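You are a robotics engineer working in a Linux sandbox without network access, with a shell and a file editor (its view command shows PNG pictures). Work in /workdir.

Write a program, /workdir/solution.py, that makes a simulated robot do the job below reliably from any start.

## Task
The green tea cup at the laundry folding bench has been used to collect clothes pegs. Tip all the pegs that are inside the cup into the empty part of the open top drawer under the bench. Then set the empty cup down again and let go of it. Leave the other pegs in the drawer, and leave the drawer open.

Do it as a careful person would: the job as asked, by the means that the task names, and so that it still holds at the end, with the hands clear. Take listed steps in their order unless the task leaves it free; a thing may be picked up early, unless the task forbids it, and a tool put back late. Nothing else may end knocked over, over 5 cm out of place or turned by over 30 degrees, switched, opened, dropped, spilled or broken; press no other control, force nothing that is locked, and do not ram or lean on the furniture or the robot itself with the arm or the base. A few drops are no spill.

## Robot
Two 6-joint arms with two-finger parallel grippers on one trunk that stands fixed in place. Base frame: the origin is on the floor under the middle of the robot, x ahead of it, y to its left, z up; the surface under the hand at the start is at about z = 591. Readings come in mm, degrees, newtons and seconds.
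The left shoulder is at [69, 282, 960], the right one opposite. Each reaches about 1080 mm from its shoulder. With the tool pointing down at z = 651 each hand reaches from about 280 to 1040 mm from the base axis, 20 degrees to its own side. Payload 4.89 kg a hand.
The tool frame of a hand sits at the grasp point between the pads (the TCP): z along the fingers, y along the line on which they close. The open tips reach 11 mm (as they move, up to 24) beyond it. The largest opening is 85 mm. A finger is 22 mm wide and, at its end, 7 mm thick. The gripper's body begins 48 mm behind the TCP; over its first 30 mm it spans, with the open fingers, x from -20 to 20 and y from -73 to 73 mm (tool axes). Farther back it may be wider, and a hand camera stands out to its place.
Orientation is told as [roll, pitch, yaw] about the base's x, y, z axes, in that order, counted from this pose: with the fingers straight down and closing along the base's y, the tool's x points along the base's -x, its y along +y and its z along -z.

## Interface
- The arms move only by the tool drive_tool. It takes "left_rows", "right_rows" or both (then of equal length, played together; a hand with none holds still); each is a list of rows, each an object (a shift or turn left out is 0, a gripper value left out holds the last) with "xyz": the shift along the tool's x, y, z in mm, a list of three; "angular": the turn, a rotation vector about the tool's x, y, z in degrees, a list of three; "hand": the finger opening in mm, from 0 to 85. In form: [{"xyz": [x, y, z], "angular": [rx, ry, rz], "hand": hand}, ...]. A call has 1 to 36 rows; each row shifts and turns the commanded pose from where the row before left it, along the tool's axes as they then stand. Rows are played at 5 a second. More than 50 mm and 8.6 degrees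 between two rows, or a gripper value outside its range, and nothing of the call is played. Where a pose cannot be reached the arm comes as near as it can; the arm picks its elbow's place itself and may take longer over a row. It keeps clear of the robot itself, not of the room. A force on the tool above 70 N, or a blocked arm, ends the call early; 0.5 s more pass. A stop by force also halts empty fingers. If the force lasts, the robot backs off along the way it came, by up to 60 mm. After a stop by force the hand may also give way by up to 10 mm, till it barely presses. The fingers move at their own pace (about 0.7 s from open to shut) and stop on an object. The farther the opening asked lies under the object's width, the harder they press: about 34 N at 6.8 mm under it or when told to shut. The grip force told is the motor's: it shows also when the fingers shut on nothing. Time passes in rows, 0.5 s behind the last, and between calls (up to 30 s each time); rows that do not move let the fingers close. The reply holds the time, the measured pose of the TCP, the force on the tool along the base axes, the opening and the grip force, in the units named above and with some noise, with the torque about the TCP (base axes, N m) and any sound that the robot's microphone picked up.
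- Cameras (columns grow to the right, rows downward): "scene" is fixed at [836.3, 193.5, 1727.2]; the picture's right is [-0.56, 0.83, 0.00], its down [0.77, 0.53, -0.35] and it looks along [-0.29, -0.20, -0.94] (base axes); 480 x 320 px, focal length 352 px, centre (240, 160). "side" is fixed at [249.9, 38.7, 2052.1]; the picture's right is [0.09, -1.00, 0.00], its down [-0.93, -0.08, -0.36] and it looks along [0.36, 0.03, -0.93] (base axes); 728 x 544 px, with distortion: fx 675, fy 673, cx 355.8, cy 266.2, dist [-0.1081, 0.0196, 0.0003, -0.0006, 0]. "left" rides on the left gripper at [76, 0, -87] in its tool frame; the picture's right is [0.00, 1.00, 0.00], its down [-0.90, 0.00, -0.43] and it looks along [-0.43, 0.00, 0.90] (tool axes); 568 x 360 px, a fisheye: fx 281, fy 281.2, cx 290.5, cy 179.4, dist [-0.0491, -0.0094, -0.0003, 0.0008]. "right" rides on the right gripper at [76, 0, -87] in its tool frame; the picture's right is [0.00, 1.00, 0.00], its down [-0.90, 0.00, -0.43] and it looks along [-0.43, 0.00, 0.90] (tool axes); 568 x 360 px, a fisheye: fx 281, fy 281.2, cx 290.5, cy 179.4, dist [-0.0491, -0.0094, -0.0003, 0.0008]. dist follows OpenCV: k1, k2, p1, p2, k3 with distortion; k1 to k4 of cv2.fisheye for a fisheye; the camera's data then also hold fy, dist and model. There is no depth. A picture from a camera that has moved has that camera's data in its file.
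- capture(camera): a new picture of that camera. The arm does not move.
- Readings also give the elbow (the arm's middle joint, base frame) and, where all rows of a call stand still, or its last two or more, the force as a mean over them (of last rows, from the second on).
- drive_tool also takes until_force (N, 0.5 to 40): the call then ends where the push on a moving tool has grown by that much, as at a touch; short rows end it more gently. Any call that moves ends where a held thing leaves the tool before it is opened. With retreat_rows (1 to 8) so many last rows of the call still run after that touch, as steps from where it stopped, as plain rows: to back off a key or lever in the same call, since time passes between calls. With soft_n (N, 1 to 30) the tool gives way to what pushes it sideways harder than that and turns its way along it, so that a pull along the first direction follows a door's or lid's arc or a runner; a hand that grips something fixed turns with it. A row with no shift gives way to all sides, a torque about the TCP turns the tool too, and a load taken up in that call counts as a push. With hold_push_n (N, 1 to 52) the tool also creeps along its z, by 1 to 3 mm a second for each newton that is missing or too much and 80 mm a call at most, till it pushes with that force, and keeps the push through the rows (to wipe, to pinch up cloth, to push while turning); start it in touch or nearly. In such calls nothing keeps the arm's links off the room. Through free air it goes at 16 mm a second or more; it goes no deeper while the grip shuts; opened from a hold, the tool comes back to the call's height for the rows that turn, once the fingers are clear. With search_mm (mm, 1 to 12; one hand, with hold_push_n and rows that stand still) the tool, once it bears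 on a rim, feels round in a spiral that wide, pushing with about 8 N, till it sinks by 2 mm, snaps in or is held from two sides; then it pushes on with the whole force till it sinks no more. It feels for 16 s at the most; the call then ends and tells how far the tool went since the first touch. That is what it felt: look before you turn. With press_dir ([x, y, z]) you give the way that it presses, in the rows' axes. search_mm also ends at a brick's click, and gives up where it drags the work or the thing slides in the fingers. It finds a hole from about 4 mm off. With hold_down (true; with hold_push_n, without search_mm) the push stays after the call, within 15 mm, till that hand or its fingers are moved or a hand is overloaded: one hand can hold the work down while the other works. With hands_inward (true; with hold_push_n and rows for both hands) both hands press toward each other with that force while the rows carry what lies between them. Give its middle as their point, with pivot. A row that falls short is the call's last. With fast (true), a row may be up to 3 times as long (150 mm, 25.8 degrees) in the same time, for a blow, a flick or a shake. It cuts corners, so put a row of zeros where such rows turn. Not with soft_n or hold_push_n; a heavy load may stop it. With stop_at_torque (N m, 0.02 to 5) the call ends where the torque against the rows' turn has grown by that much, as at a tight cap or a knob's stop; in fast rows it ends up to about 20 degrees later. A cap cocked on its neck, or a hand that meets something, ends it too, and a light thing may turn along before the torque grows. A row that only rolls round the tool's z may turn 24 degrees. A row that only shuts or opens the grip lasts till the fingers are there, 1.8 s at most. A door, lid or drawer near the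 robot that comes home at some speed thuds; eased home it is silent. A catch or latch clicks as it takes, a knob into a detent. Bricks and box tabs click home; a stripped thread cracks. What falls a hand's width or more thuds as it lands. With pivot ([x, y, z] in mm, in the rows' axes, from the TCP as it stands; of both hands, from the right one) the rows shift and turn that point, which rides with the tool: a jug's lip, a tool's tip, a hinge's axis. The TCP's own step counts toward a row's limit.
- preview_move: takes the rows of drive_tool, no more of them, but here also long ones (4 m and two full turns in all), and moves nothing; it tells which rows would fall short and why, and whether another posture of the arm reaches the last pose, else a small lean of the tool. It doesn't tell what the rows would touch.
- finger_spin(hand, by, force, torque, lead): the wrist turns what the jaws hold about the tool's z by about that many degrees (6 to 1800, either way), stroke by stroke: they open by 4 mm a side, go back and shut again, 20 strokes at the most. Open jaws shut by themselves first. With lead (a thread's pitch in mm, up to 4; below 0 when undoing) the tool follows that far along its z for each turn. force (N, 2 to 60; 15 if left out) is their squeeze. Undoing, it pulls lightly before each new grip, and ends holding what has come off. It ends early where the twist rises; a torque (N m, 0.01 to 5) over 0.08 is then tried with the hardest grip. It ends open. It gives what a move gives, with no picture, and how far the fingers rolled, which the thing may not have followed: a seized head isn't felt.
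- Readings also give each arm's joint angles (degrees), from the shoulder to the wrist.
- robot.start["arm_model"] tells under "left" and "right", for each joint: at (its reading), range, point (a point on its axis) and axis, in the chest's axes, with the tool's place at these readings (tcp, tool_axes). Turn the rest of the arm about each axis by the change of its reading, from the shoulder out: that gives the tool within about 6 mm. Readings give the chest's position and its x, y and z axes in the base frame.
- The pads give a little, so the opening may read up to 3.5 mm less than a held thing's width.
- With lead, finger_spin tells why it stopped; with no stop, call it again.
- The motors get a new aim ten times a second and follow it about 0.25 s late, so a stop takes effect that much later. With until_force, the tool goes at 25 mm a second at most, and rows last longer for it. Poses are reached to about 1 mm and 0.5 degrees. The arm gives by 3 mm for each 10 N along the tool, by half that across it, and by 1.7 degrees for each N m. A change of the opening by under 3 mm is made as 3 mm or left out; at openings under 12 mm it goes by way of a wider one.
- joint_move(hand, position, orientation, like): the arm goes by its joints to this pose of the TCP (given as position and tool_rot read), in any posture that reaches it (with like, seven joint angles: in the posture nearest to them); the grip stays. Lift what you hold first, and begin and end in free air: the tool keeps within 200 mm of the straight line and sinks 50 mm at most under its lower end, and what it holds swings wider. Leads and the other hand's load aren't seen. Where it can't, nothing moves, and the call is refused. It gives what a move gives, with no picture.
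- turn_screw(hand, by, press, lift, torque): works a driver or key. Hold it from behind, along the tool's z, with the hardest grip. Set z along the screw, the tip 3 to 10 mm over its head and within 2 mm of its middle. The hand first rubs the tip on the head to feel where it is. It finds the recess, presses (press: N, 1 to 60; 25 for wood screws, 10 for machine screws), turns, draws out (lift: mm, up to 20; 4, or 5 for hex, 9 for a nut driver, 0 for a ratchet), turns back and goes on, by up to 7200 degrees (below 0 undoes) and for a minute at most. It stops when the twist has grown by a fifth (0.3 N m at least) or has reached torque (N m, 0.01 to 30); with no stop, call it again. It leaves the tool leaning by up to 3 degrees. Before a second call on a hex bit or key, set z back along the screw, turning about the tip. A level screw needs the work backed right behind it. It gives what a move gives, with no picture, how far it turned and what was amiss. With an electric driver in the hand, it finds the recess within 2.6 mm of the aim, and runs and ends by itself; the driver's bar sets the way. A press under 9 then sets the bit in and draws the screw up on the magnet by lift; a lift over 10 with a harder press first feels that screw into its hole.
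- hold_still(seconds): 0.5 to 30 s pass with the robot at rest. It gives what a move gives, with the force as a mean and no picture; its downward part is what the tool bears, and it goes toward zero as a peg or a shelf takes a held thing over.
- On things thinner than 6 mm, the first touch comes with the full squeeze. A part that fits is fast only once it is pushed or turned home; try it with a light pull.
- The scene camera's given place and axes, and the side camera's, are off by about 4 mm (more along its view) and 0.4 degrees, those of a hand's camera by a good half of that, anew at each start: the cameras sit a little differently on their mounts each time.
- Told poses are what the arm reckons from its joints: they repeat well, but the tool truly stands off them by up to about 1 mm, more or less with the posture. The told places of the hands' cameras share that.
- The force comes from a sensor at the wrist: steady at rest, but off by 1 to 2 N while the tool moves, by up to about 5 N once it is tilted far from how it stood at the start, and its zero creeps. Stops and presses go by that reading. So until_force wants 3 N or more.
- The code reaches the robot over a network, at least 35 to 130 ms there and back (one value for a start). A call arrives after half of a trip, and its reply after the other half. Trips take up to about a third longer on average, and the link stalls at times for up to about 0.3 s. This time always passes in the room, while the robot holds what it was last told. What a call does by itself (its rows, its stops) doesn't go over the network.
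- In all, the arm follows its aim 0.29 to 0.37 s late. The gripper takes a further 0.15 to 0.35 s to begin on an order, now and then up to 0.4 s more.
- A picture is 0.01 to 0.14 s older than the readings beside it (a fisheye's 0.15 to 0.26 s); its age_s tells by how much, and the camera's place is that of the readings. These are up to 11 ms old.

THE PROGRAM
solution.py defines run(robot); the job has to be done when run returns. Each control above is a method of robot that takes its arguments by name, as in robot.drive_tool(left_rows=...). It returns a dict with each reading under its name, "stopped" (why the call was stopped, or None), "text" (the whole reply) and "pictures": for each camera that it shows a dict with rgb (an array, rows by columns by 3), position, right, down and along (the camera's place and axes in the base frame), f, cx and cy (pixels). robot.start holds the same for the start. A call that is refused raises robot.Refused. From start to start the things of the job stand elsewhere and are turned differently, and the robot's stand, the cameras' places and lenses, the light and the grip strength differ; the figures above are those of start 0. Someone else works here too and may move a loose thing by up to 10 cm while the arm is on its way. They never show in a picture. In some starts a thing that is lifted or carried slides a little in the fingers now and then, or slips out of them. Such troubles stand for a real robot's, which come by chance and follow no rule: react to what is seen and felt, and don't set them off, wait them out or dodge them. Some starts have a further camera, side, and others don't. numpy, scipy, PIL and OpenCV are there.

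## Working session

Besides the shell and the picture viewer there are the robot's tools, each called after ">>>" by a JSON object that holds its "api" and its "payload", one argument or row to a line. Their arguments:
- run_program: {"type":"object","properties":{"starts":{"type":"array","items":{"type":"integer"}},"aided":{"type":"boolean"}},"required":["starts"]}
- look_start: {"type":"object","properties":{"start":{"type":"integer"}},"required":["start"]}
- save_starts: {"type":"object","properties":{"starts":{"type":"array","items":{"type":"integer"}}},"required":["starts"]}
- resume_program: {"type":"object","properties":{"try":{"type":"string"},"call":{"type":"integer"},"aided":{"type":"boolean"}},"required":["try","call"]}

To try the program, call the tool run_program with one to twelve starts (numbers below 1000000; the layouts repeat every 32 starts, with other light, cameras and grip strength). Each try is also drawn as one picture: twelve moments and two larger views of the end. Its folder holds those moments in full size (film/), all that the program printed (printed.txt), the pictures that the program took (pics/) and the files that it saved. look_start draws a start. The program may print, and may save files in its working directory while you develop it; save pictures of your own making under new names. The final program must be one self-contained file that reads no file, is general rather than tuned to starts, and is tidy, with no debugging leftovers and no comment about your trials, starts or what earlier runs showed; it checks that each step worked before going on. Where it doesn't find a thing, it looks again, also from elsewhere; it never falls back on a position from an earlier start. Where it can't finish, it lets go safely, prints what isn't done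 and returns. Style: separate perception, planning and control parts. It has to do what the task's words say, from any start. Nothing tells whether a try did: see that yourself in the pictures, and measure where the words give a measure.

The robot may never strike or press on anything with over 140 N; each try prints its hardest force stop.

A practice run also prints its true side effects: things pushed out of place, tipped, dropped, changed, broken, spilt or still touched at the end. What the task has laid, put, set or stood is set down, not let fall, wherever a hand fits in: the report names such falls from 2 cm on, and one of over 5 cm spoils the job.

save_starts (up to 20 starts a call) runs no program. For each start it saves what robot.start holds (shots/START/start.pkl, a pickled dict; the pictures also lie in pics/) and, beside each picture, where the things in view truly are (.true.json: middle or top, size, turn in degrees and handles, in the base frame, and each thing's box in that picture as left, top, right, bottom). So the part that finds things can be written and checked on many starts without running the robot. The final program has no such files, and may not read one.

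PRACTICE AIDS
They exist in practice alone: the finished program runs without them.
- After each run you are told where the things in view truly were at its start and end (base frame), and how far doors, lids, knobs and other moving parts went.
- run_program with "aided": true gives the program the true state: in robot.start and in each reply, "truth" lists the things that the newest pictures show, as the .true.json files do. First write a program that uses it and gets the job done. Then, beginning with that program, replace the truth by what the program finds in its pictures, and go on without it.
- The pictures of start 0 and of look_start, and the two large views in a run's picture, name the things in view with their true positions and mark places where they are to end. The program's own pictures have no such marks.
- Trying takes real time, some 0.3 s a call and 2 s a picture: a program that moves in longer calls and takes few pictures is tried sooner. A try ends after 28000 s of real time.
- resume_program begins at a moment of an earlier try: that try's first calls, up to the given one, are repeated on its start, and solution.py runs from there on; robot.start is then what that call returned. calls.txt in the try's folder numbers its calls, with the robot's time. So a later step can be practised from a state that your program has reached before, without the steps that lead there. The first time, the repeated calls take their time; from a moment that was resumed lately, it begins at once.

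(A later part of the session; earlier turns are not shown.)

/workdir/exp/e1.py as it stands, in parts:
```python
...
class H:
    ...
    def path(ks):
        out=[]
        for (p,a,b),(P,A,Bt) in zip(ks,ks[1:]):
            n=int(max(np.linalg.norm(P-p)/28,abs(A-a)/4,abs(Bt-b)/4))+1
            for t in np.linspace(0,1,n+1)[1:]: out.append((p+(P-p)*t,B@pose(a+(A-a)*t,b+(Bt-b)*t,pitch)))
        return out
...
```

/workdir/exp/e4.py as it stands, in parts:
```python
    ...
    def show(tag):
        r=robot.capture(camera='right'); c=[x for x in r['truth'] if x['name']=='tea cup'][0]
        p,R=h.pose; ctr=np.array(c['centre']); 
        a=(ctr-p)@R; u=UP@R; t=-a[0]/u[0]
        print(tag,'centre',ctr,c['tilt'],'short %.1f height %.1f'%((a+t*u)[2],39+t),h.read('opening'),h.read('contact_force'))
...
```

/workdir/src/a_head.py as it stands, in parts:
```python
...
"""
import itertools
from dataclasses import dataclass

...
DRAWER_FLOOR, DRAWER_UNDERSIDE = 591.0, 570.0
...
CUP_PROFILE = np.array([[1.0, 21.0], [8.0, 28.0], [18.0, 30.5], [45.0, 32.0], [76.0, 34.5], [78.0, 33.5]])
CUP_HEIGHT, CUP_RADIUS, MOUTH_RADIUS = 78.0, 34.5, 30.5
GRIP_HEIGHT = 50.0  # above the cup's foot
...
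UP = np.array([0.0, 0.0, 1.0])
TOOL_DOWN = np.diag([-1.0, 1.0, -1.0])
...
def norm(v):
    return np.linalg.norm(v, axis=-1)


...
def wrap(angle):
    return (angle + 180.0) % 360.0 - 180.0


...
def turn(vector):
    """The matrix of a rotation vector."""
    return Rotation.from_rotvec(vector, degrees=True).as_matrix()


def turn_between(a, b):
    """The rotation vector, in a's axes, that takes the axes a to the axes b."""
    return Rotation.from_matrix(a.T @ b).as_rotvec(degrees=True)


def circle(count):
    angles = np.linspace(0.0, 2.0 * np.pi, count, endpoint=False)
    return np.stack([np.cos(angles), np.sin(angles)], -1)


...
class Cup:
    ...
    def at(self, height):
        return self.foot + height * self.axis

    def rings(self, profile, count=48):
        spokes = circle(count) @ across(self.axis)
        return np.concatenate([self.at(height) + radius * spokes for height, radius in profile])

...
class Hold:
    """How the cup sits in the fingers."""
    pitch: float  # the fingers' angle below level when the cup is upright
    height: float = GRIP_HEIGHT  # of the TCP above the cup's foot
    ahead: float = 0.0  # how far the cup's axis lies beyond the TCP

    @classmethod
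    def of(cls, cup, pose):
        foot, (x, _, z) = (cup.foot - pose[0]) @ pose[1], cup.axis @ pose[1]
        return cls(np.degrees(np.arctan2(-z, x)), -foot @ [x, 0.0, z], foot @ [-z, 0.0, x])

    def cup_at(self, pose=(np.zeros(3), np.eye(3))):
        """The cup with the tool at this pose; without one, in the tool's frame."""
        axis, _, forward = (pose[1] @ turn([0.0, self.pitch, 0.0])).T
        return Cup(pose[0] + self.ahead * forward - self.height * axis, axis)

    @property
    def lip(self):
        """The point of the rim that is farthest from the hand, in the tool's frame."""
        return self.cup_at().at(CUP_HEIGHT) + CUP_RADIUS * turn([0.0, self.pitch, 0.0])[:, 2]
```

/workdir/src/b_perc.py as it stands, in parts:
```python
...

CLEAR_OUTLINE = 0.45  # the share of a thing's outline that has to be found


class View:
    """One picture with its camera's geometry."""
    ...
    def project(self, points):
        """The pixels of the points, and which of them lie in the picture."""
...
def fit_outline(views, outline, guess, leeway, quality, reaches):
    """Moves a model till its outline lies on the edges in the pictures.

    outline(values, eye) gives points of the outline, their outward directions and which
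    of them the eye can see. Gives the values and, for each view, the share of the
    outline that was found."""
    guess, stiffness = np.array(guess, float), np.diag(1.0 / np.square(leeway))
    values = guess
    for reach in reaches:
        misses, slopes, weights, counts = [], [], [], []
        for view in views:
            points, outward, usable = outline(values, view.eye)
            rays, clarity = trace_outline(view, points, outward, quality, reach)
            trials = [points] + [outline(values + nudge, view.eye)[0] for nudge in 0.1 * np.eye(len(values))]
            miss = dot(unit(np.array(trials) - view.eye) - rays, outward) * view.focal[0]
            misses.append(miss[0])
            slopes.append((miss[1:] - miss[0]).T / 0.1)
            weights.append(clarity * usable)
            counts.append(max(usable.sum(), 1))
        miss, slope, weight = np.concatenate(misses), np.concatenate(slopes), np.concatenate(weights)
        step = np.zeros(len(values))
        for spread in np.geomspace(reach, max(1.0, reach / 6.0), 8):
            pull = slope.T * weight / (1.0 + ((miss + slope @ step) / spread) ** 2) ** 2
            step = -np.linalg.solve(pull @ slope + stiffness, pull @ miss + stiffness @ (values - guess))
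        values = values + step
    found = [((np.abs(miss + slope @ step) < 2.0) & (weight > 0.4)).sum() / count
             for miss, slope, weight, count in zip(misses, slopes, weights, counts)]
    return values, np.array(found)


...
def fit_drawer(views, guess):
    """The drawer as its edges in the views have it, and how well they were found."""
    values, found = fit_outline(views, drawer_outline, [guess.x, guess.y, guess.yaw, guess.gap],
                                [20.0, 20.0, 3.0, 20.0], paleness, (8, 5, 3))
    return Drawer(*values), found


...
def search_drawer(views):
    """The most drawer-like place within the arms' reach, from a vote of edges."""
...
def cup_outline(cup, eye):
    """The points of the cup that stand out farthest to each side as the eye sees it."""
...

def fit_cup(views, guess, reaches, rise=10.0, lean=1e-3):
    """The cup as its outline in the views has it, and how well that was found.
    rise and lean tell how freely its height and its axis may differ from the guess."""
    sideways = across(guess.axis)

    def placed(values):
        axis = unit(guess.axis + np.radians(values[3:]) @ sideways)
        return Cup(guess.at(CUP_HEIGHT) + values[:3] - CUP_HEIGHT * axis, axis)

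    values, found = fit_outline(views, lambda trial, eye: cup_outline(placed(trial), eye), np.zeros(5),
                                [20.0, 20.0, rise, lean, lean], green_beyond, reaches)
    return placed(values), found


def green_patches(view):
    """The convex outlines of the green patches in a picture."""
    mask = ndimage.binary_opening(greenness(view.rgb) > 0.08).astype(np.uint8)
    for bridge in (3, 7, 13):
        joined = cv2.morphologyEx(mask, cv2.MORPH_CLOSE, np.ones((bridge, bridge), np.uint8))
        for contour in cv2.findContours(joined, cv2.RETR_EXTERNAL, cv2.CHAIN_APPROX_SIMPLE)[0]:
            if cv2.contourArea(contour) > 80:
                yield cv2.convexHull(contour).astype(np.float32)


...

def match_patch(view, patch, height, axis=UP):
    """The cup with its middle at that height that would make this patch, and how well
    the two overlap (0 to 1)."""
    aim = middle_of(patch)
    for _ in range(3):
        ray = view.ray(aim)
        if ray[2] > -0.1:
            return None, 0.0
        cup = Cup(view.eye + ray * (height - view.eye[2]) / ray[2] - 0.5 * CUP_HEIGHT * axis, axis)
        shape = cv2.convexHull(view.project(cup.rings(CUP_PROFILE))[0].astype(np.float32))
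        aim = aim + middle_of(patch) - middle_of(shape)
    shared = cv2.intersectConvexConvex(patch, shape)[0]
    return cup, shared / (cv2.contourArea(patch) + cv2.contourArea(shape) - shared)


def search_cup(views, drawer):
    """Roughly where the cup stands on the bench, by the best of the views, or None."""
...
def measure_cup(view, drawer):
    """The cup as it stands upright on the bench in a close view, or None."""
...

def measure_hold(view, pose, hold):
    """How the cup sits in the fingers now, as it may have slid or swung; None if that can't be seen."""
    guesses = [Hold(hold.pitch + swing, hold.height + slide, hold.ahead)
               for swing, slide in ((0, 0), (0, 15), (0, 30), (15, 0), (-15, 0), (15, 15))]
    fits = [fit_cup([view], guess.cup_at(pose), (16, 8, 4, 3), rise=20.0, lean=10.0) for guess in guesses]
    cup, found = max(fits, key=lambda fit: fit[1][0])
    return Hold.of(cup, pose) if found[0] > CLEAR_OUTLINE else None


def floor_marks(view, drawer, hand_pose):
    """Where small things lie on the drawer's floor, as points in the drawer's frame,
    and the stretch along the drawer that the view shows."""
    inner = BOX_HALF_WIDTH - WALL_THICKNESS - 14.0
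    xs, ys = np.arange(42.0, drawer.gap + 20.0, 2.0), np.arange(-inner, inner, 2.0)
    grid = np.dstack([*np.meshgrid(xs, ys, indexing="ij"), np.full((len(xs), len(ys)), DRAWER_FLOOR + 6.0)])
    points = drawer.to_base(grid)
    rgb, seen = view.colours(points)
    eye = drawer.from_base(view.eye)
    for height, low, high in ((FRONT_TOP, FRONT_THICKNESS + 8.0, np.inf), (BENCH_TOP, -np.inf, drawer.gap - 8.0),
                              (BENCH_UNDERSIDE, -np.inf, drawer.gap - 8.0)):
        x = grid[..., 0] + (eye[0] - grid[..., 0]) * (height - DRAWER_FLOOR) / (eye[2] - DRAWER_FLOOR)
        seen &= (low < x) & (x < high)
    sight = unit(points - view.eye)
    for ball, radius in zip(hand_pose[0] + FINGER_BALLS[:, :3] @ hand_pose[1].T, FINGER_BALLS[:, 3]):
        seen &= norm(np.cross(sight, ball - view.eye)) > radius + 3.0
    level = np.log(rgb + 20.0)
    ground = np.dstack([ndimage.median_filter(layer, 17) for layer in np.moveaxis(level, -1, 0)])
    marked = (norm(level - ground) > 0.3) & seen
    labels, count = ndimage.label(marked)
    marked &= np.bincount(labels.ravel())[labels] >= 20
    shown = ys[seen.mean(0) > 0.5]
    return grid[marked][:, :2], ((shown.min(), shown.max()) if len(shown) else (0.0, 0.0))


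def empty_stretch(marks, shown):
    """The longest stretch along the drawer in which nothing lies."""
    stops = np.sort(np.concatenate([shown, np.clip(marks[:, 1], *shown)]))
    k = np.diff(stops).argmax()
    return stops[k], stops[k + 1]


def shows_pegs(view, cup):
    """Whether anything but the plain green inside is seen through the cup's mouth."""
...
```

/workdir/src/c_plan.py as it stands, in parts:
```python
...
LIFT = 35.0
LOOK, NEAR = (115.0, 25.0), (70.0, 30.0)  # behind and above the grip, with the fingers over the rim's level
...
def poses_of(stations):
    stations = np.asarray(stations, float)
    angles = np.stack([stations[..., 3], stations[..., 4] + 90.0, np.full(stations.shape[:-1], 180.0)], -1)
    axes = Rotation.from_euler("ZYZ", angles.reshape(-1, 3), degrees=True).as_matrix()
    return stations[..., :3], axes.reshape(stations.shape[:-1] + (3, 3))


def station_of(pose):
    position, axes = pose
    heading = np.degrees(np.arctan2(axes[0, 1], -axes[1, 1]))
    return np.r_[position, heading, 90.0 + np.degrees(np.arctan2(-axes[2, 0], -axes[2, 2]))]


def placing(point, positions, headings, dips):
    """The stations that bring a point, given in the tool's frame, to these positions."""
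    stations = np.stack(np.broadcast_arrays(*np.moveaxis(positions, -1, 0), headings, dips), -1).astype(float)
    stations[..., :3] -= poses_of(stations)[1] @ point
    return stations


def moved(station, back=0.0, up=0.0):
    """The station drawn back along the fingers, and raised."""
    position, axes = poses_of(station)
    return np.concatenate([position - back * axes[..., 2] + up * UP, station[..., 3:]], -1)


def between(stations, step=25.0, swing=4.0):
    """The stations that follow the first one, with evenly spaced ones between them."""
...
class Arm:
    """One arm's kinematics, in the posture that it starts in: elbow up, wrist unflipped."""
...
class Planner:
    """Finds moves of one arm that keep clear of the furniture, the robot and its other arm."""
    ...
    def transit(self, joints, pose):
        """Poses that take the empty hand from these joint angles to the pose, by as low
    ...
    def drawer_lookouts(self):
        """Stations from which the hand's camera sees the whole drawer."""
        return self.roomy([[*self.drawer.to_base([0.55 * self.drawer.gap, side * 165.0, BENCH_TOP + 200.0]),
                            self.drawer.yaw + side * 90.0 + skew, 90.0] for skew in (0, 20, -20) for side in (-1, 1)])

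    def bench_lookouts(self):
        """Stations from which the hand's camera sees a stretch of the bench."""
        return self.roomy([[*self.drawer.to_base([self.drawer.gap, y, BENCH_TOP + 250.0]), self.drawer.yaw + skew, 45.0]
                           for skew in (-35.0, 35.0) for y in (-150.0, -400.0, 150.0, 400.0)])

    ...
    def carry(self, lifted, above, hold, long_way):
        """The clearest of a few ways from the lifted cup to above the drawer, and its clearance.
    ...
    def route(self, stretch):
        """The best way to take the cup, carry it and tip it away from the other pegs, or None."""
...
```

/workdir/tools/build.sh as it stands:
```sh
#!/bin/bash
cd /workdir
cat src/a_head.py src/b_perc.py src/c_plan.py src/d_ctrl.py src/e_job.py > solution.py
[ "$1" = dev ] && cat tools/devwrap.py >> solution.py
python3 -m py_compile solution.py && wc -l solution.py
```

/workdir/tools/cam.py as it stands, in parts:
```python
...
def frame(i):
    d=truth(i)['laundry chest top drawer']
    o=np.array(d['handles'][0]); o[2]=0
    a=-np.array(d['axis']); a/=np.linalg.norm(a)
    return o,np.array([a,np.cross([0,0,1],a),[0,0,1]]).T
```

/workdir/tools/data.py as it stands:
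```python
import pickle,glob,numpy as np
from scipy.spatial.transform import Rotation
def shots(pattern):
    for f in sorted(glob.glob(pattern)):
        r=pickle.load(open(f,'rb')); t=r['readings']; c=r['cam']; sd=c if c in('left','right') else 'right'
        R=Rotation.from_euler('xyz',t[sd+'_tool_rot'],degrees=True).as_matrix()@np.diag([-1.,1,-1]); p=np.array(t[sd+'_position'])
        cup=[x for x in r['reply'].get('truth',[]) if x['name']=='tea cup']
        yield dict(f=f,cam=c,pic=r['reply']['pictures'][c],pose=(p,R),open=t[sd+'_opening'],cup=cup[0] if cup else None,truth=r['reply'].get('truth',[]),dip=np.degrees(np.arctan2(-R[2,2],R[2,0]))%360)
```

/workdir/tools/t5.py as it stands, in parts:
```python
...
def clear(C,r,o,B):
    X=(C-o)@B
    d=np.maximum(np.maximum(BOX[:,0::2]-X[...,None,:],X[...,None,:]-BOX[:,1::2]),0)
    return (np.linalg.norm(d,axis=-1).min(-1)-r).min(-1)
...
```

```bash
cd /workdir && cat > src/d_ctrl.py <<'E'
# ---------------------------------------------------------------- control

OPEN = 85.0
MOST_ROWS = 36
REST = {"xyz": [0.0, 0.0, 0.0]}


class Unfinished(Exception):
    """The job can't go on; the text tells why."""


class CupLost(Exception):
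    """The cup isn't between the fingers."""


class Hand:
    """Drives one arm and keeps its latest readings."""

    def __init__(self, robot, side):
        self.robot, self.side, self.readings = robot, side, robot.start
        self.arm = Arm(robot.start, side)
        self.gripping = False

    def read(self, name):
        return np.array(self.readings[f"{self.side}_{name}"], float)

    @property
    def pose(self):
        axes = Rotation.from_euler("xyz", self.read("tool_rot"), degrees=True).as_matrix() @ TOOL_DOWN
        return self.read("position"), axes

    @property
    def station(self):
        return station_of(self.pose)

    @property
    def joints(self):
        return self.read("joint angles")[Arm.JOINTS]

    def look(self, camera=None):
        camera = camera or self.side
        return View(self.robot.capture(camera=camera)["pictures"][camera])

    def drive(self, rows, **options):
        """Plays the rows, and makes sure that a held cup is still there. Gives why it stopped, or None."""
        self.readings = self.robot.drive_tool(**{f"{self.side}_rows": rows}, **options)
        stopped = self.readings["stopped"]
        if self.gripping:
            if stopped:
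                self.readings = self.robot.hold_still(seconds=0.5)
            if not 1.5 * CUP_RADIUS < self.read("opening") < 2.2 * CUP_RADIUS:
                raise CupLost
        return stopped

    def play(self, poses, step, **options):
        """Moves through the poses, by at most step mm a row. Gives why it stopped, or None."""
        position, axes = self.pose
        rows = []
        for goal, goal_axes in poses:
            shift, twist = goal - position, turn_between(axes, goal_axes)
            count = int(max(norm(shift) / step, norm(twist) / 7.0)) + 1
            for _ in range(count):
                rows.append({"xyz": (shift @ axes / count).tolist(), "angular": (twist / count).tolist()})
                axes = axes @ turn(twist / count)
            position = goal
        rows += [REST, REST]
        for first in range(0, len(rows), MOST_ROWS):
            stopped = self.drive(rows[first:first + MOST_ROWS], **options)
            if stopped:
                return stopped
        return None

    def follow(self, poses):
        """Moves through free air, and makes sure that it has arrived."""
        poses = list(poses)
        stopped = self.play(poses, 40.0)
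        if stopped:
            raise Unfinished(f"the arm was {stopped}")
        (position, axes), (goal, goal_axes) = self.pose, poses[-1]
        if norm(goal - position) > 8.0 or norm(turn_between(axes, goal_axes)) > 3.0:
            raise Unfinished("the arm fell short of a pose")

    def travel(self, stations, step=25.0, swing=4.0):
        """Moves through the stations, by at most step mm and swing degrees a row."""
        self.follow(zip(*poses_of(between([self.station, *stations], step, swing))))

    def shake(self, stroke):
        """Jerks the hand by this shift in the tool's frame and back, a few times."""
        stopped = self.drive([{"xyz": stroke.tolist()}, {"xyz": (-stroke).tolist()}] * 4 + [REST] * 3)
        if stopped:
            raise Unfinished(f"the arm was {stopped}")

    def feel_toward(self, station):
        """Creeps toward the station, and tells whether it touched something on the way."""
        return self.play([poses_of(station)], 3.0, until_force=4.0) is not None

    def close(self):
        self.gripping = True
        self.drive([{"hand": 0.0}])

    def open(self):
        self.gripping = False
        self.drive([{"hand": OPEN}])
        if self.read("opening") < OPEN - 5.0:
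            raise Unfinished("the fingers don't open")


E
cat > src/e_job.py <<'E'
# ---------------------------------------------------------------- the job

MOST_LOOKS, MOST_GRIPS, MOST_TIPS = 6, 5, 3
LEAST_STRETCH = 170.0
MOST_SLIDE, MOST_SWING = 10.0, 10.0  # of the cup in the fingers, before it is taken anew


class Job:
    """Finds the drawer and the cup, and sees the steps through, each with its check."""

    def __init__(self, robot):
        self.robot = robot
        self.hand, self.idle = Hand(robot, "right"), Hand(robot, "left")
        self.views = []
        self.drawer = self.stretch = self.cup = self.route = self.hold = None
        self.emptied = self.stood = False

    @property
    def planner(self):
        return Planner(self.hand.arm, self.idle.arm, self.drawer, self.cup)

    def try_going(self, pose):
        poses = self.planner.transit(self.hand.joints, pose)
        if poses is not None:
            self.hand.follow(poses)
        return poses is not None

    def go(self, pose):
        if not self.try_going(pose):
            raise Unfinished("there is no clear way for the arm")

    def change_hands(self):
        self.go(self.hand.arm.home_pose)
        self.hand, self.idle = self.idle, self.hand

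    # Looking

    def room_views(self):
        """The views of the start, and then others from the hands raised and turned."""
        yield [View(picture) for picture in self.robot.start["pictures"].values()]
        for spin, hand in itertools.product((60.0, -60.0), (self.hand, self.idle)):
            position, axes = hand.pose
            hand.follow([(position + 60.0 * UP, turn(spin * UP) @ axes)])
            views = [hand.look(), hand.look("scene")]
            hand.follow([(position, axes)])
            yield views

    def lookout_views(self, stations):
        """The views of the hand's camera from those of the stations to which there is a way."""
        return (self.hand.look() for station in stations if self.try_going(poses_of(station)))

    def find_drawer(self):
        for views in self.room_views():
            self.views += views
            self.drawer, found = fit_drawer(self.views, search_drawer(self.views))
            if found.max() > CLEAR_OUTLINE:
                return
        raise Unfinished("the open drawer can't be found")

    def find_cup(self, views):
        """Looks for the cup in these views, and then from places over the bench's edge."""
        cup = search_cup(views, self.drawer)
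        if cup is None:
            sightings = (search_cup([view, self.hand.look("scene")], self.drawer)
                         for view in self.lookout_views(self.planner.bench_lookouts()))
            cup = next(filter(None, sightings), None)
        if cup is None:
            raise Unfinished("the cup can't be found standing on the bench")
        self.cup = cup

    def find_empty_part(self):
        """Measures the drawer from close by, and finds where no pegs lie in it."""
        for _ in range(2):
            for view in self.lookout_views(self.planner.drawer_lookouts()):
                drawer, found = fit_drawer([*self.views, view], self.drawer)
                stretch = empty_stretch(*floor_marks(view, drawer, self.hand.pose))
                if found[-1] > 0.5 * CLEAR_OUTLINE and np.ptp(stretch) > LEAST_STRETCH:
                    self.drawer, self.stretch = drawer, stretch
                    return
            self.change_hands()
        raise Unfinished("no empty part of the drawer can be found")

    def look_at_hold(self):
        """Measures how the cup sits in the fingers, and gives the view."""
        view = self.hand.look()
        self.hold = measure_hold(view, self.hand.pose, self.hold) or self.hold
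        return view

    # Taking the cup

    def plan(self):
        self.route = self.planner.route(self.stretch)
        if self.route is None:
            self.route = Planner(self.idle.arm, self.hand.arm, self.drawer, self.cup).route(self.stretch)
            if self.route is None:
                raise Unfinished("neither arm has a clear way to take the cup and tip it")
            self.change_hands()

    def reach_round_cup(self):
        """Brings the open fingers round the cup in three steps with a look after each.
        Tells whether the cup was where it was expected each time."""
        self.plan()
        self.go(poses_of(moved(self.route.grip, *LOOK)))
        far = self.hand.look()
        cup = measure_cup(far, self.drawer)
        if cup is None:
            self.find_cup([self.hand.look("scene")])
            return False
        shift, self.cup = norm(cup.foot - self.cup.foot), cup
        if shift > 30.0:
            return False

        self.plan()
        self.go(poses_of(moved(self.route.grip, *NEAR)))
        cup, found = fit_cup([far, self.hand.look()], self.cup, (10, 6, 3))
        if found.min() < CLEAR_OUTLINE:
            return False
        self.cup = cup

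        grip = placing(self.route.hold.cup_at().foot, cup.foot, *self.route.grip[3:])
        self.hand.travel([grip], 12.0)
        cup, found = fit_cup([self.hand.look()], self.cup, (20, 10, 6, 3))
        if found[0] < CLEAR_OUTLINE or norm(cup.foot - self.cup.foot) > 9.0:
            self.back_off()
            return False
        return True

    def take_cup(self):
        """Grips the cup and lifts it. Tells whether it still sits well in the fingers."""
        if not any(self.reach_round_cup() for _ in range(MOST_LOOKS)):
            raise Unfinished("the fingers can't be brought round the cup")
        self.hold = meant = self.route.hold
        self.stood = False
        self.hand.close()
        self.hand.travel([moved(self.hand.station, up=LIFT)], 10.0)
        self.look_at_hold()
        return abs(self.hold.height - meant.height) < MOST_SLIDE and abs(self.hold.pitch - meant.pitch) < MOST_SWING

    # Tipping

    def empty_cup(self):
        """Carries the cup over the drawer and tips it till no peg is seen in it."""
        self.hand.travel(self.route.carry[1:])
        self.look_at_hold()
        for _ in range(MOST_TIPS):
            tip = self.planner.tip(self.stretch, self.route.tip.down[0, 3], self.hold)
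            if tip is None:
                return
            self.hand.travel(tip.down)
            self.hand.travel(tip.tilt[1:], 12.0, 2.0)
            if shows_pegs(self.hand.look(), self.hold.cup_at(self.hand.pose)):
                self.hand.shake(-25.0 * self.hold.cup_at().axis)
            self.hand.travel(tip.up)
            view = self.look_at_hold()
            self.emptied = not shows_pegs(view, self.hold.cup_at(self.hand.pose))
            if self.emptied:
                return

    # Putting the cup back

    def rise_to(self, height):
        station = self.hand.station
        if station[2] < height:
            self.hand.travel([moved(station, up=height - station[2])])

    def back_off(self):
        station = self.hand.station
        self.hand.travel([moved(station, *NEAR), moved(station, *LOOK)], 15.0)

    def carry_back(self):
        """Takes the cup back to above its place, from wherever it is on its way."""
        way = np.vstack([self.route.carry[0], between(self.route.carry)])
        self.rise_to(way[:, 2].min() - 20.0)
        station = self.hand.station
        nearest = np.argmin(norm(way[:, :3] - station[:3]) + np.abs(wrap(way[:, 3] - station[3])))
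        if nearest > 0:
            self.hand.travel(moved(way[nearest::-1], up=max(0.0, self.hold.height - GRIP_HEIGHT)), 26.0, 4.1)
            self.look_at_hold()

    def put_back(self):
        """Stands the cup where it was taken from, feeling for the touch, and lets go."""
        self.carry_back()
        landing = self.planner.landing(self.route.grip[3], self.hold)
        self.hand.travel([moved(landing, up=np.clip(self.hand.station[2] - landing[2], 5.0, 20.0))], 10.0)
        if not self.hand.feel_toward(moved(landing, up=-15.0)):
            raise Unfinished("the cup found nothing to stand on")
        self.hand.open()
        self.back_off()

    def check_cup_stands(self):
        view = self.hand.look()
        cup = measure_cup(view, self.drawer)
        if cup is None:
            self.find_cup([self.hand.look("scene")])
        else:
            self.cup = cup
        self.stood = True

    def check_pegs_landed(self):
        for view in self.lookout_views(self.planner.drawer_lookouts()):
            marks, _ = floor_marks(view, self.drawer, self.hand.pose)
            if (np.abs(marks[:, 1] - np.mean(self.stretch)) < 0.5 * np.ptp(self.stretch) - 10.0).any():
                return
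        raise Unfinished("no tipped peg is seen in the empty part of the drawer")

    # The whole

    def work(self):
        self.find_drawer()
        self.find_cup(self.views)
        self.find_empty_part()
        for grips_left in reversed(range(MOST_GRIPS)):
            try:
                if self.take_cup() or not grips_left:
                    self.empty_cup()
                self.put_back()
            except CupLost:
                self.hand.open()
                self.rise_to(self.cup.foot[2] + CUP_HEIGHT)
                self.back_off()
            self.check_cup_stands()
            if self.emptied:
                return self.check_pegs_landed()
        raise Unfinished("the cup doesn't come empty")

    def let_go_safely(self):
        """Puts a held cup back, or else lowers it onto whatever lies below, and lets go."""
        failures = (Unfinished, CupLost, self.robot.Refused)
        if self.hand.gripping:
            with suppress(*failures):
                self.put_back()
        if self.hand.gripping:
            with suppress(*failures):
                self.hand.feel_toward(moved(self.hand.station, up=DRAWER_FLOOR - self.hand.station[2]))
            with suppress(*failures):
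                self.hand.open()
                self.back_off()


def run(robot):
    job = Job(robot)
    try:
        job.work()
        print("Done: the pegs lie in the drawer and the empty cup stands on the bench.")
    except (Unfinished, robot.Refused) as reason:
        job.let_go_safely()
        print(f"Not done: {reason}.",
              "The cup was seen empty." if job.emptied else "The pegs may still be in the cup.",
              "It was seen standing." if job.stood else "It wasn't seen standing at the end.")
E
sed -i 's/^import itertools$/import itertools\nfrom contextlib import suppress/' src/a_head.py
cat > tools/devwrap.py <<'E'


import pickle as _pickle
_run = run
_f = None
def _log(*a):
    print(*a, file=_f, flush=True)
class _Log:
    def __init__(s, r):
        s._r, s.start, s.Refused, s.n, s.last = r, r.start, r.Refused, 0, r.start
        _pickle.dump(r.start, open('start.pkl', 'wb'))
    def __getattr__(s, name):
        f = getattr(s._r, name)
        def call(**k):
            t = f(**k); s.n += 1
            if name == 'capture':
                _pickle.dump({'cam': k['camera'], 'reply': t, 'readings': {a: b for a, b in s.last.items() if a not in ('pictures',)}}, open(f'{s.n:03d}_{k["camera"]}.pkl', 'wb'))
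                _log(f'  [{s.n}] capture', k['camera'], [(x['centre'], x.get('tilt')) for x in t.get('truth', []) if x['name'] in ('tea cup',)])
            elif 'time' in t:
                s.last = t; sd = 'left' if 'left_rows' in k else 'right'
                _log(f'  [{s.n}] {name} t={t["time"]}', len(k.get(sd + '_rows', [])), sd, t[sd + '_position'], 'F', t[sd + '_contact_force'], 'open', t[sd + '_opening'], t[sd + '_grip_force'], t['stopped'] or '', [l for l in t['text'].split('\n') if 'heard' in l.lower() or 'out of reach' in l.lower()] or '')
            return t
        return call
_notes = []
def _trace(owner, name, show):
    inner = owner[name] if isinstance(owner, dict) else getattr(owner, name)
    def outer(*a, **k):
        r = inner(*a, **k)
        text = show(r, a)
        if text is not None: _log(name, text)
        return r
    if isinstance(owner, dict): owner[name] = outer
    else: setattr(owner, name, outer)
def _note(t, r): _notes.append(t); return r
_g = globals()
_trace(_g, 'fit_drawer', lambda r, a: f'{r[0].x:.0f} {r[0].y:.0f} {r[0].yaw:.1f} {r[0].gap:.0f} {r[1]}')
_trace(_g, 'search_cup', lambda r, a: r and r.foot)
_trace(_g, 'fit_cup', lambda r, a: None if len(a[2]) == 4 and a[2][1] == 8 else f'{r[0].foot} {np.round(r[1] * 100)}')
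_trace(_g, 'measure_hold', lambda r, a: _note('?' if r is None else f'{r.pitch:.0f}/{r.height:.0f}', r and f'pitch {r.pitch:.1f} height {r.height:.1f} ahead {r.ahead:.1f}') or 'None')
_trace(_g, 'shows_pegs', lambda r, a: _note('PEGS' if r else 'empty', r))
_trace(_g, 'empty_stretch', lambda r, a: np.array(r))
_trace(Planner, 'route', lambda r, a: 'None' if r is None else f'pitch {r.hold.pitch} grip {r.grip} carry {len(r.carry)} tip {r.tip.down[0]} {len(r.tip.tilt)} clear {r.tip.clearance:.0f}')
_trace(Job, 'reach_round_cup', lambda r, a: _note('grip' if r else 'RELOOK', r))
_trace(Job, 'take_cup', lambda r, a: r if r else _note('REGRIP', r))
_trace(Job, 'change_hands', lambda r, a: _note('CHANGE', 'done'))
def run(robot):
    global _f
    _f = open('log.txt', 'w'); _notes.clear()
    np.set_printoptions(precision=1, suppress=True, linewidth=200)
    r = _Log(robot)
    _run(r)
    print(' '.join(_notes), r.last['time'])
E
tools/build.sh dev
cat > tools/t20.py <<'E'
import sys,time; sys.path.insert(0,'tools')
from data import shots
exec(open('src/a_head.py').read()+open('src/b_perc.py').read())
np.set_printoptions(precision=1,suppress=True,linewidth=200)
last=None
for s in shots(sys.argv[1]):
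    if s['open']<75 and s['cup']:
        d=s['f'].split('/')[1]
        if d!=last: h=Hold(round(s['dip'])); last=d; print(); print(d,end=' ')
        v=View(s['pic']); t=time.time()
        m=measure_hold(v,s['pose'],h); t=time.time()-t
        tp=s['dip']-s['cup']['tilt']
        if m is None: print('| None',end=' '); continue
        h=m; c=h.cup_at(s['pose'])
        err=(c.at(39)-s['cup']['centre'])@s['pose'][1]
        print(f"| p{h.pitch:.0f}({tp:.0f}) h{h.height:.0f} a{h.ahead:.0f} e{err[0]:.0f},{err[2]:.0f} {'P' if shows_pegs(v,c) else '-'}",end=' ')
print(t)
E
OMP_NUM_THREADS=1 python3 tools/t20.py 'runs/00[49]_*/0*.pkl'
```

```text
1194 solution.py

004_start1 | p32(31) h52 a4 e-2,-4 P | p31(33) h52 a4 e-3,-5 P | p33(33) h56 a6 e-6,-1 - | p31(34) h53 a8 e-3,-4 - | p31(31) h50 a10 e-1,-5 - 
004_start3 | p32(31) h52 a6 e1,4 P | p31(32) h53 a5 e2,2 P | p32(32) h54 a6 e1,4 - | p32(35) h52 a6 e0,1 - | p35(29) h52 a7 e1,3 - 
004_start4 | p31(32) h52 a5 e-0,0 P | p31(32) h53 a6 e-1,2 P | p32(32) h55 a7 e-1,4 - | p31(32) h53 a6 e-1,1 - | p31(32) h52 a6 e-0,0 - 
004_start5 | p36(32) h68 a6 e1,4 P | p40(32) h70 a6 e3,8 P | p68(32) h70 a1 e12,13 - | p60(32) h71 a4 e9,13 - | p66(32) h70 a4 e12,12 P 
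009_start10 | p30(29) h52 a2 e1,4 P | p29(31) h51 a2 e0,2 P | p33(35) h51 a4 e0,5 - | p38(41) h50 a4 e-0,2 - | p35(29) h46 a1 e1,4 - 
009_start11 | p31(32) h50 a0 e2,-5 P | p28(32) h51 a-0 e-0,-7 P | p26(32) h56 a2 e-5,-2 - | p28(33) h50 a-1 e0,-7 - | p31(31) h50 a2 e1,-5 - 
009_start12 | p28(31) h50 a-1 e0,-3 P | p27(32) h50 a-2 e0,-6 P | p30(32) h52 a-2 e-1,-3 - | p27(32) h50 a-2 e0,-5 - | p28(31) h50 a-1 e0,-4 - 
009_start13 | p29(32) h50 a-0 e1,-3 P | p28(32) h51 a-1 e0,-3 P | p35(32) h55 a1 e-2,3 - | p72(32) h54 a9 e14,9 - | p76(32) h54 a10 e17,9 P 
009_start14 | p25(25) h76 a3 e2,2 P | p39(29) h77 a-3 e4,5 P | p33(30) h73 a-2 e6,-1 - | p44(41) h72 a-2 e6,-1 - | p39(10) h65 a1 e7,-8 - 
009_start15 | p28(32) h51 a-1 e1,-4 P | p28(32) h51 a-1 e0,-4 P | p30(33) h52 a-0 e-1,-2 - | p28(32) h51 a-1 e-0,-5 - | p31(32) h51 a-0 e1,-3 - 
009_start25 | p30(32) h50 a0 e-0,-1 P | p28(33) h51 a-0 e-0,-2 P | p31(33) h53 a4 e-1,1 - | p31(36) h49 a4 e-1,-2 - | p29(29) h45 a0 e0,-4 - 
009_start28 | p27(28) h52 a2 e-0,4 P | p29(29) h54 a2 e-1,4 P | p29(29) h54 a1 e-2,4 - | p30(29) h55 a4 e-2,5 - | p29(26) h54 a7 e-0,4 - 
009_start6 | p30(32) h51 a1 e-0,6 P | p30(32) h51 a0 e-0,4 P | p30(33) h52 a3 e-2,4 - | p30(33) h51 a3 e0,3 - | p30(31) h51 a4 e0,6 - 
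009_start7 | p32(32) h50 a2 e-1,-2 P | p31(32) h50 a1 e-1,-2 P | p28(32) h50 a-0 e-3,-2 - | p29(32) h49 a-0 e-3,-4 - | p32(31) h51 a2 e-0,-1 - 
009_start8 | p29(32) h50 a1 e0,0 P | p28(32) h50 a-1 e-0,-2 P | p28(32) h51 a-1 e-1,-3 - | p28(32) h50 a-1 e0,-2 - | p29(32) h50 a1 e-0,-0 - 
009_start9 | p27(28) h50 a1 e0,5 P | p27(28) h50 a-0 e-0,4 P | p27(28) h51 a-1 e-2,4 P | p27(28) h50 a0 e-0,4 - | p27(28) h51 a1 e1,5 - 0.056051015853881836
```

```bash
cd /workdir && cat > tools/t21.py <<'E'
import sys,time; sys.path.insert(0,'tools')
from data import shots
exec(open('src/a_head.py').read()+open('src/b_perc.py').read())
np.set_printoptions(precision=1,suppress=True,linewidth=200)
ims=[]
for d in sys.argv[1:]:
  last=None
  for s in shots(f'runs/{d}/0*.pkl'):
    if s['open']<75 and s['cup']:
        if d!=last: h=Hold(round(s['dip'])); last=d
        v=View(s['pic']); h=measure_hold(v,s['pose'],h) or h
        c=h.cup_at(s['pose'])
        im=np.clip(255*(s['pic']['rgb']/200.)**0.7,0,255).astype(np.uint8)[...,::-1].copy()
        for p in v.project(c.rings(CUP_PROFILE[[5]],40))[0]: cv2.circle(im,(int(p[0]),int(p[1])),1,(0,0,255),-1)
        for p in v.project(cup_outline(c,v.eye)[0])[0]: cv2.circle(im,(int(p[0]),int(p[1])),1,(255,255,0),-1)
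        ims.append(im[70:360,140:440])
cv2.imwrite('v/a.png',np.vstack([np.hstack(ims[k:k+5]) for k in range(0,len(ims),5)]))
E
OMP_NUM_THREADS=1 python3 tools/t21.py 004_start5 009_start13 009_start14
```

```text
(no output)
```

View /workdir/v/a.png

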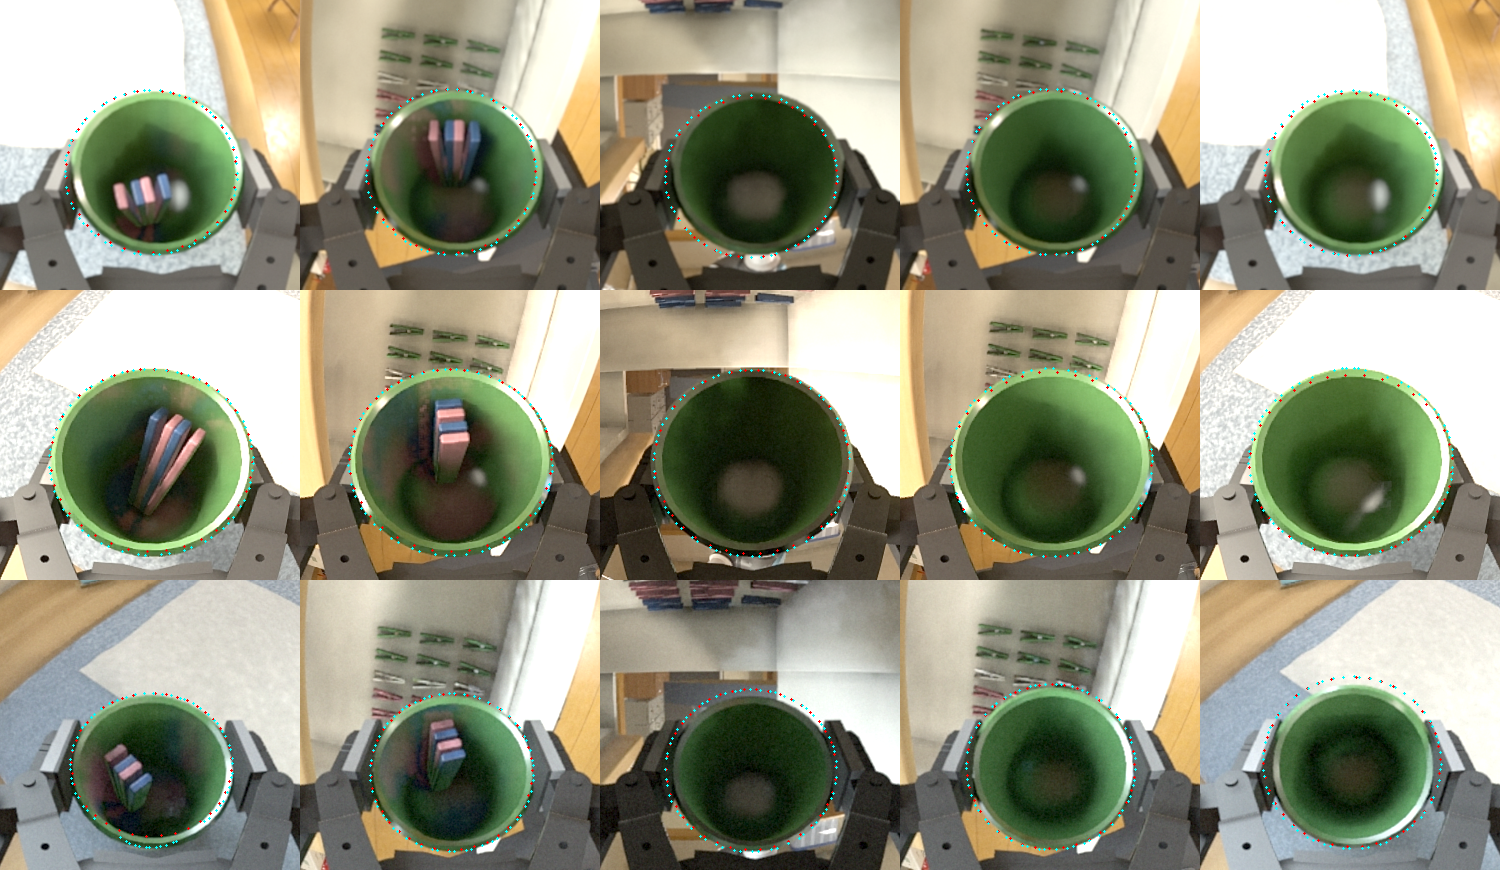

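```bash
cd /workdir && python3 - <<'E'
s=open('src/a_head.py').read()
old=s[s.index("    ahead: float = 0.0"):s.index("    @property\n    def lip")]
new='''    ahead: float = 0.0  # how far the cup's axis lies beyond the TCP
    aside: float = 0.0  # and how far along the jaws' line

    def cup_at(self, pose=(np.zeros(3), np.eye(3))):
        """The cup with the tool at this pose; without one, in the tool's frame."""
        axes = pose[1] @ turn([0.0, self.pitch, 0.0])
        return Cup(pose[0] + axes @ [-self.height, self.aside, self.ahead], axes[:, 0])

'''
s=s.replace(old,new)
s=s.replace('''
    @property
    def lean(self):
        return np.degrees(np.arccos(np.clip(self.axis[2], -1.0, 1.0)))
''','')
s=s.replace("from dataclasses import dataclass","from dataclasses import astuple, dataclass")
open('src/a_head.py','w').write(s)
s=open('src/b_perc.py').read()
old=s[s.index("def measure_hold("):s.index("def floor_marks(")]
new='''def measure_hold(view, pose, hold):
    """How the cup sits in the fingers now, as it may have slid or swung; None if that can't be seen."""
    def outline(values, eye):
        return cup_outline(Hold(*values).cup_at(pose), eye)

    fits = [fit_outline([view], outline, np.add(astuple(hold), [0.0, slide, 0.0, 0.0]), HOLD_LEEWAY,
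                        green_beyond, (24, 12, 6, 3, 3)) for slide in (0.0, 12.0, 24.0, 36.0)]
    values, found = max(fits, key=lambda fit: fit[1][0])
    return Hold(*values) if found[0] > CLEAR_OUTLINE else None


'''
s=s.replace(old,new)
s=s.replace('''CLEAR_OUTLINE = 0.45  # the share of a thing's outline that has to be found
''','''CLEAR_OUTLINE = 0.45  # the share of a thing's outline that has to be found
HOLD_LEEWAY = [3.0, 10.0, 0.5, 3.0]
''')
old=s[s.index("def fit_cup("):s.index("def green_patches(")]
new='''def fit_cup(views, guess, reaches):
    """The upright cup as its outline in the views has it, and how well that was found."""
    foot, found = fit_outline(views, lambda trial, eye: cup_outline(Cup(trial, UP), eye), guess.foot,
                              [20.0, 20.0, 10.0], green_beyond, reaches)
    return Cup(foot, UP), found


'''
s=s.replace(old,new)
s=s.replace("def match_patch(view, patch, height, axis=UP):","def match_patch(view, patch, height):").replace("0.5 * CUP_HEIGHT * axis, axis)","0.5 * CUP_HEIGHT * UP, UP)").replace('"""The cup with its middle at that height','"""The upright cup with its middle at that height')
open('src/b_perc.py','w').write(s)
s=open('tools/t20.py').read()
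s=s.replace("last=None\n","last=None\nif len(sys.argv)>2: HOLD_LEEWAY=eval(sys.argv[2])\n",1).replace("a{h.ahead:.0f}","a{h.ahead:.0f},{h.aside:.0f}")
open('tools/t20.py','w').write(s)
E
export OMP_NUM_THREADS=1;  python3 tools/t20.py 'runs/00[49]_*/0*.pkl'; python3 tools/t20.py 'runs/00[49]_*/0*.pkl' '[1.0,10,0.3,3]'
```

```text
004_start1 | p30(31) h51 a3,-1 e-2,-5 P | p31(33) h52 a4,-1 e-3,-5 P | p31(33) h52 a5,-1 e-3,-4 - | p32(34) h53 a7,-0 e-3,-5 - | p29(31) h49 a9,-1 e-1,-7 - 
004_start3 | p21(31) h50 a1,-1 e-0,-3 P | p29(32) h52 a4,-1 e2,0 P | p31(32) h54 a6,-1 e1,4 - | p33(35) h52 a6,-1 e0,1 - | p34(29) h51 a7,-1 e1,2 - 
004_start4 | None | p23(32) h50 a1,1 e-2,-5 P | p20(32) h53 a2,1 e-4,-3 - | p30(32) h53 a5,1 e-1,-0 - | p32(32) h52 a6,1 e-0,1 - 
004_start5 | p50(32) h72 a5,3 e3,10 P | p52(32) h72 a5,3 e6,12 P | p48(32) h73 a4,3 e3,12 - | p50(32) h71 a5,3 e5,11 - | p49(32) h72 a5,3 e4,10 - 
009_start10 | p30(29) h52 a2,-1 e1,4 P | p30(31) h51 a2,-1 e0,2 P | p32(35) h51 a3,-0 e0,3 - | p36(41) h50 a3,-1 e-1,2 - | p39(29) h47 a3,-1 e2,6 - 
009_start11 | p31(32) h50 a0,0 e2,-5 P | p30(32) h51 a0,-0 e0,-6 P | p29(32) h51 a1,0 e-1,-5 - | p31(33) h51 a0,-0 e0,-5 - | p30(31) h50 a2,-0 e1,-6 - 
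009_start12 | p30(31) h51 a0,1 e1,-2 P | p31(32) h51 a-1,1 e1,-3 P | p31(32) h52 a-2,1 e-1,-2 - | p30(32) h50 a-1,1 e0,-3 - | p29(31) h51 a-0,1 e1,-3 - 
009_start13 | p30(32) h51 a0,0 e1,-1 P | p31(32) h51 a-0,0 e1,-1 P | p32(32) h53 a0,0 e-1,0 - | p31(32) h51 a0,0 e1,-1 - | p30(32) h51 a0,0 e1,-2 - 
009_start14 | p27(25) h76 a1,-0 e2,1 P | p24(29) h77 a1,0 e1,-1 P | p25(30) h83 a1,1 e-5,2 - | p24(41) h72 a1,0 e1,-8 - | p26(10) h71 a2,-1 e-1,-10 - 
009_start15 | p31(32) h51 a-0,-1 e1,-3 P | p31(32) h51 a-0,-1 e0,-2 P | p30(33) h52 a-0,-1 e-1,-2 - | p31(32) h51 a-0,-1 e0,-3 - | p31(32) h51 a-0,-1 e1,-3 - 
009_start25 | p30(32) h50 a0,0 e-0,-1 P | p29(33) h51 a-0,-0 e-0,-1 P | p29(33) h51 a4,0 e-1,-1 - | p32(36) h49 a4,0 e-0,-2 - | p35(29) h48 a3,-0 e0,0 - 
009_start28 | p26(28) h52 a2,-0 e-0,3 P | p29(29) h54 a2,1 e-1,4 P | p28(29) h54 a1,1 e-2,3 - | p27(29) h53 a2,1 e-1,2 - | p22(26) h50 a3,0 e0,-3 - 
009_start6 | p29(32) h51 a1,-1 e-0,5 P | p30(32) h51 a1,-1 e-0,4 P | p30(33) h52 a3,-2 e-2,3 - | p30(33) h51 a3,-2 e-0,3 - | p30(31) h51 a4,-2 e0,6 - 
009_start7 | p30(32) h49 a1,1 e-1,-3 P | p31(32) h50 a1,0 e-1,-2 P | p31(32) h51 a1,1 e-3,-0 - | p31(32) h50 a1,1 e-2,-2 - | p31(31) h50 a2,0 e-0,-2 - 
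009_start8 | p30(32) h50 a1,0 e0,1 P | p31(32) h51 a0,-0 e-0,-0 P | p31(32) h52 a0,-0 e-1,-1 - | p30(32) h51 a0,-0 e0,-1 - | p30(32) h50 a1,0 e-0,0 - 
009_start9 | p29(28) h51 a1,0 e0,6 P | p27(28) h50 a-0,-0 e-0,4 P | p27(28) h52 a-1,-0 e-2,4 P | p27(28) h50 a-0,-0 e-0,3 - | p27(28) h51 a1,0 e1,5 - 0.051192522048950195

004_start1 | p27(31) h50 a1,-1 e-2,-8 P | p28(33) h51 a2,-1 e-4,-7 P | p28(33) h49 a3,-2 e-2,-9 - | p26(34) h47 a3,-2 e-1,-12 - | None 
004_start3 | None | None | None | None | None 
004_start4 | None | None | None | None | None 
004_start5 | None | None | None | None | None 
009_start10 | p28(29) h51 a1,-1 e2,2 P | p29(31) h51 a1,-1 e0,2 P | p29(35) h50 a2,-1 e-0,2 - | p32(41) h49 a2,-1 e-1,-1 - | p34(29) h46 a1,-0 e1,3 - 
009_start11 | p31(32) h50 a0,0 e2,-5 P | p30(32) h51 a0,-0 e0,-5 P | p29(32) h56 a1,1 e-4,-3 - | p31(33) h51 a0,0 e0,-5 - | p29(31) h50 a1,-0 e1,-7 - 
009_start12 | p30(31) h51 a0,1 e1,-2 P | p32(32) h51 a-0,1 e1,-3 P | p32(32) h52 a-1,1 e-0,-2 - | p31(32) h51 a-1,1 e0,-2 - | p29(31) h51 a-0,1 e1,-3 - 
009_start13 | p31(32) h51 a0,0 e1,-1 P | p32(32) h51 a0,0 e1,-1 P | p32(32) h56 a0,2 e-3,2 - | p31(32) h51 a0,0 e1,-1 - | p31(32) h51 a0,0 e1,-2 - 
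009_start14 | p29(25) h76 a0,-0 e2,2 P | p29(29) h79 a0,-0 e1,3 P | p28(30) h83 a-1,0 e-5,3 - | p29(41) h71 a-1,0 e2,-8 - | p29(10) h70 a-0,-2 e0,-10 - 
009_start15 | p31(32) h51 a0,-1 e1,-3 P | p31(32) h51 a-0,-1 e0,-2 P | p31(33) h52 a-0,-1 e-1,-2 - | p31(32) h51 a-0,-1 e0,-3 - | p31(32) h51 a-0,-1 e1,-3 - 
009_start25 | p30(32) h51 a0,0 e-0,-1 P | p30(33) h51 a0,-0 e-0,-1 P | None | p26(36) h49 a1,0 e-2,-5 - | p30(29) h46 a1,0 e0,-3 - 
009_start28 | p25(28) h51 a1,-0 e-0,2 P | p27(29) h53 a1,1 e-1,2 P | p27(29) h54 a1,1 e-2,3 - | p26(29) h53 a2,1 e-2,1 - | None 
009_start6 | p29(32) h51 a1,-1 e-0,5 P | p30(32) h51 a1,-1 e-0,4 P | p29(33) h52 a2,-2 e-3,2 - | p29(33) h51 a3,-2 e-0,3 - | p30(31) h51 a4,-2 e0,5 - 
009_start7 | p30(32) h49 a1,1 e-1,-3 P | p31(32) h50 a1,0 e-1,-2 P | p31(32) h51 a1,1 e-3,-0 - | p31(32) h50 a1,1 e-2,-2 - | p30(31) h49 a1,0 e-0,-2 - 
009_start8 | p30(32) h50 a1,0 e0,1 P | p31(32) h51 a0,-0 e-0,-0 P | p31(32) h52 a0,-0 e-1,-1 - | p30(32) h51 a0,-0 e0,-0 - | p29(32) h50 a1,0 e-0,-0 - 
009_start9 | p27(28) h50 a1,0 e0,4 P | p27(28) h50 a0,-0 e-0,4 P | p27(28) h52 a-1,-0 e-2,5 P | p27(28) h50 a-0,-0 e-0,3 - | p26(28) h50 a0,0 e1,4 - 0.06014609336853027
```

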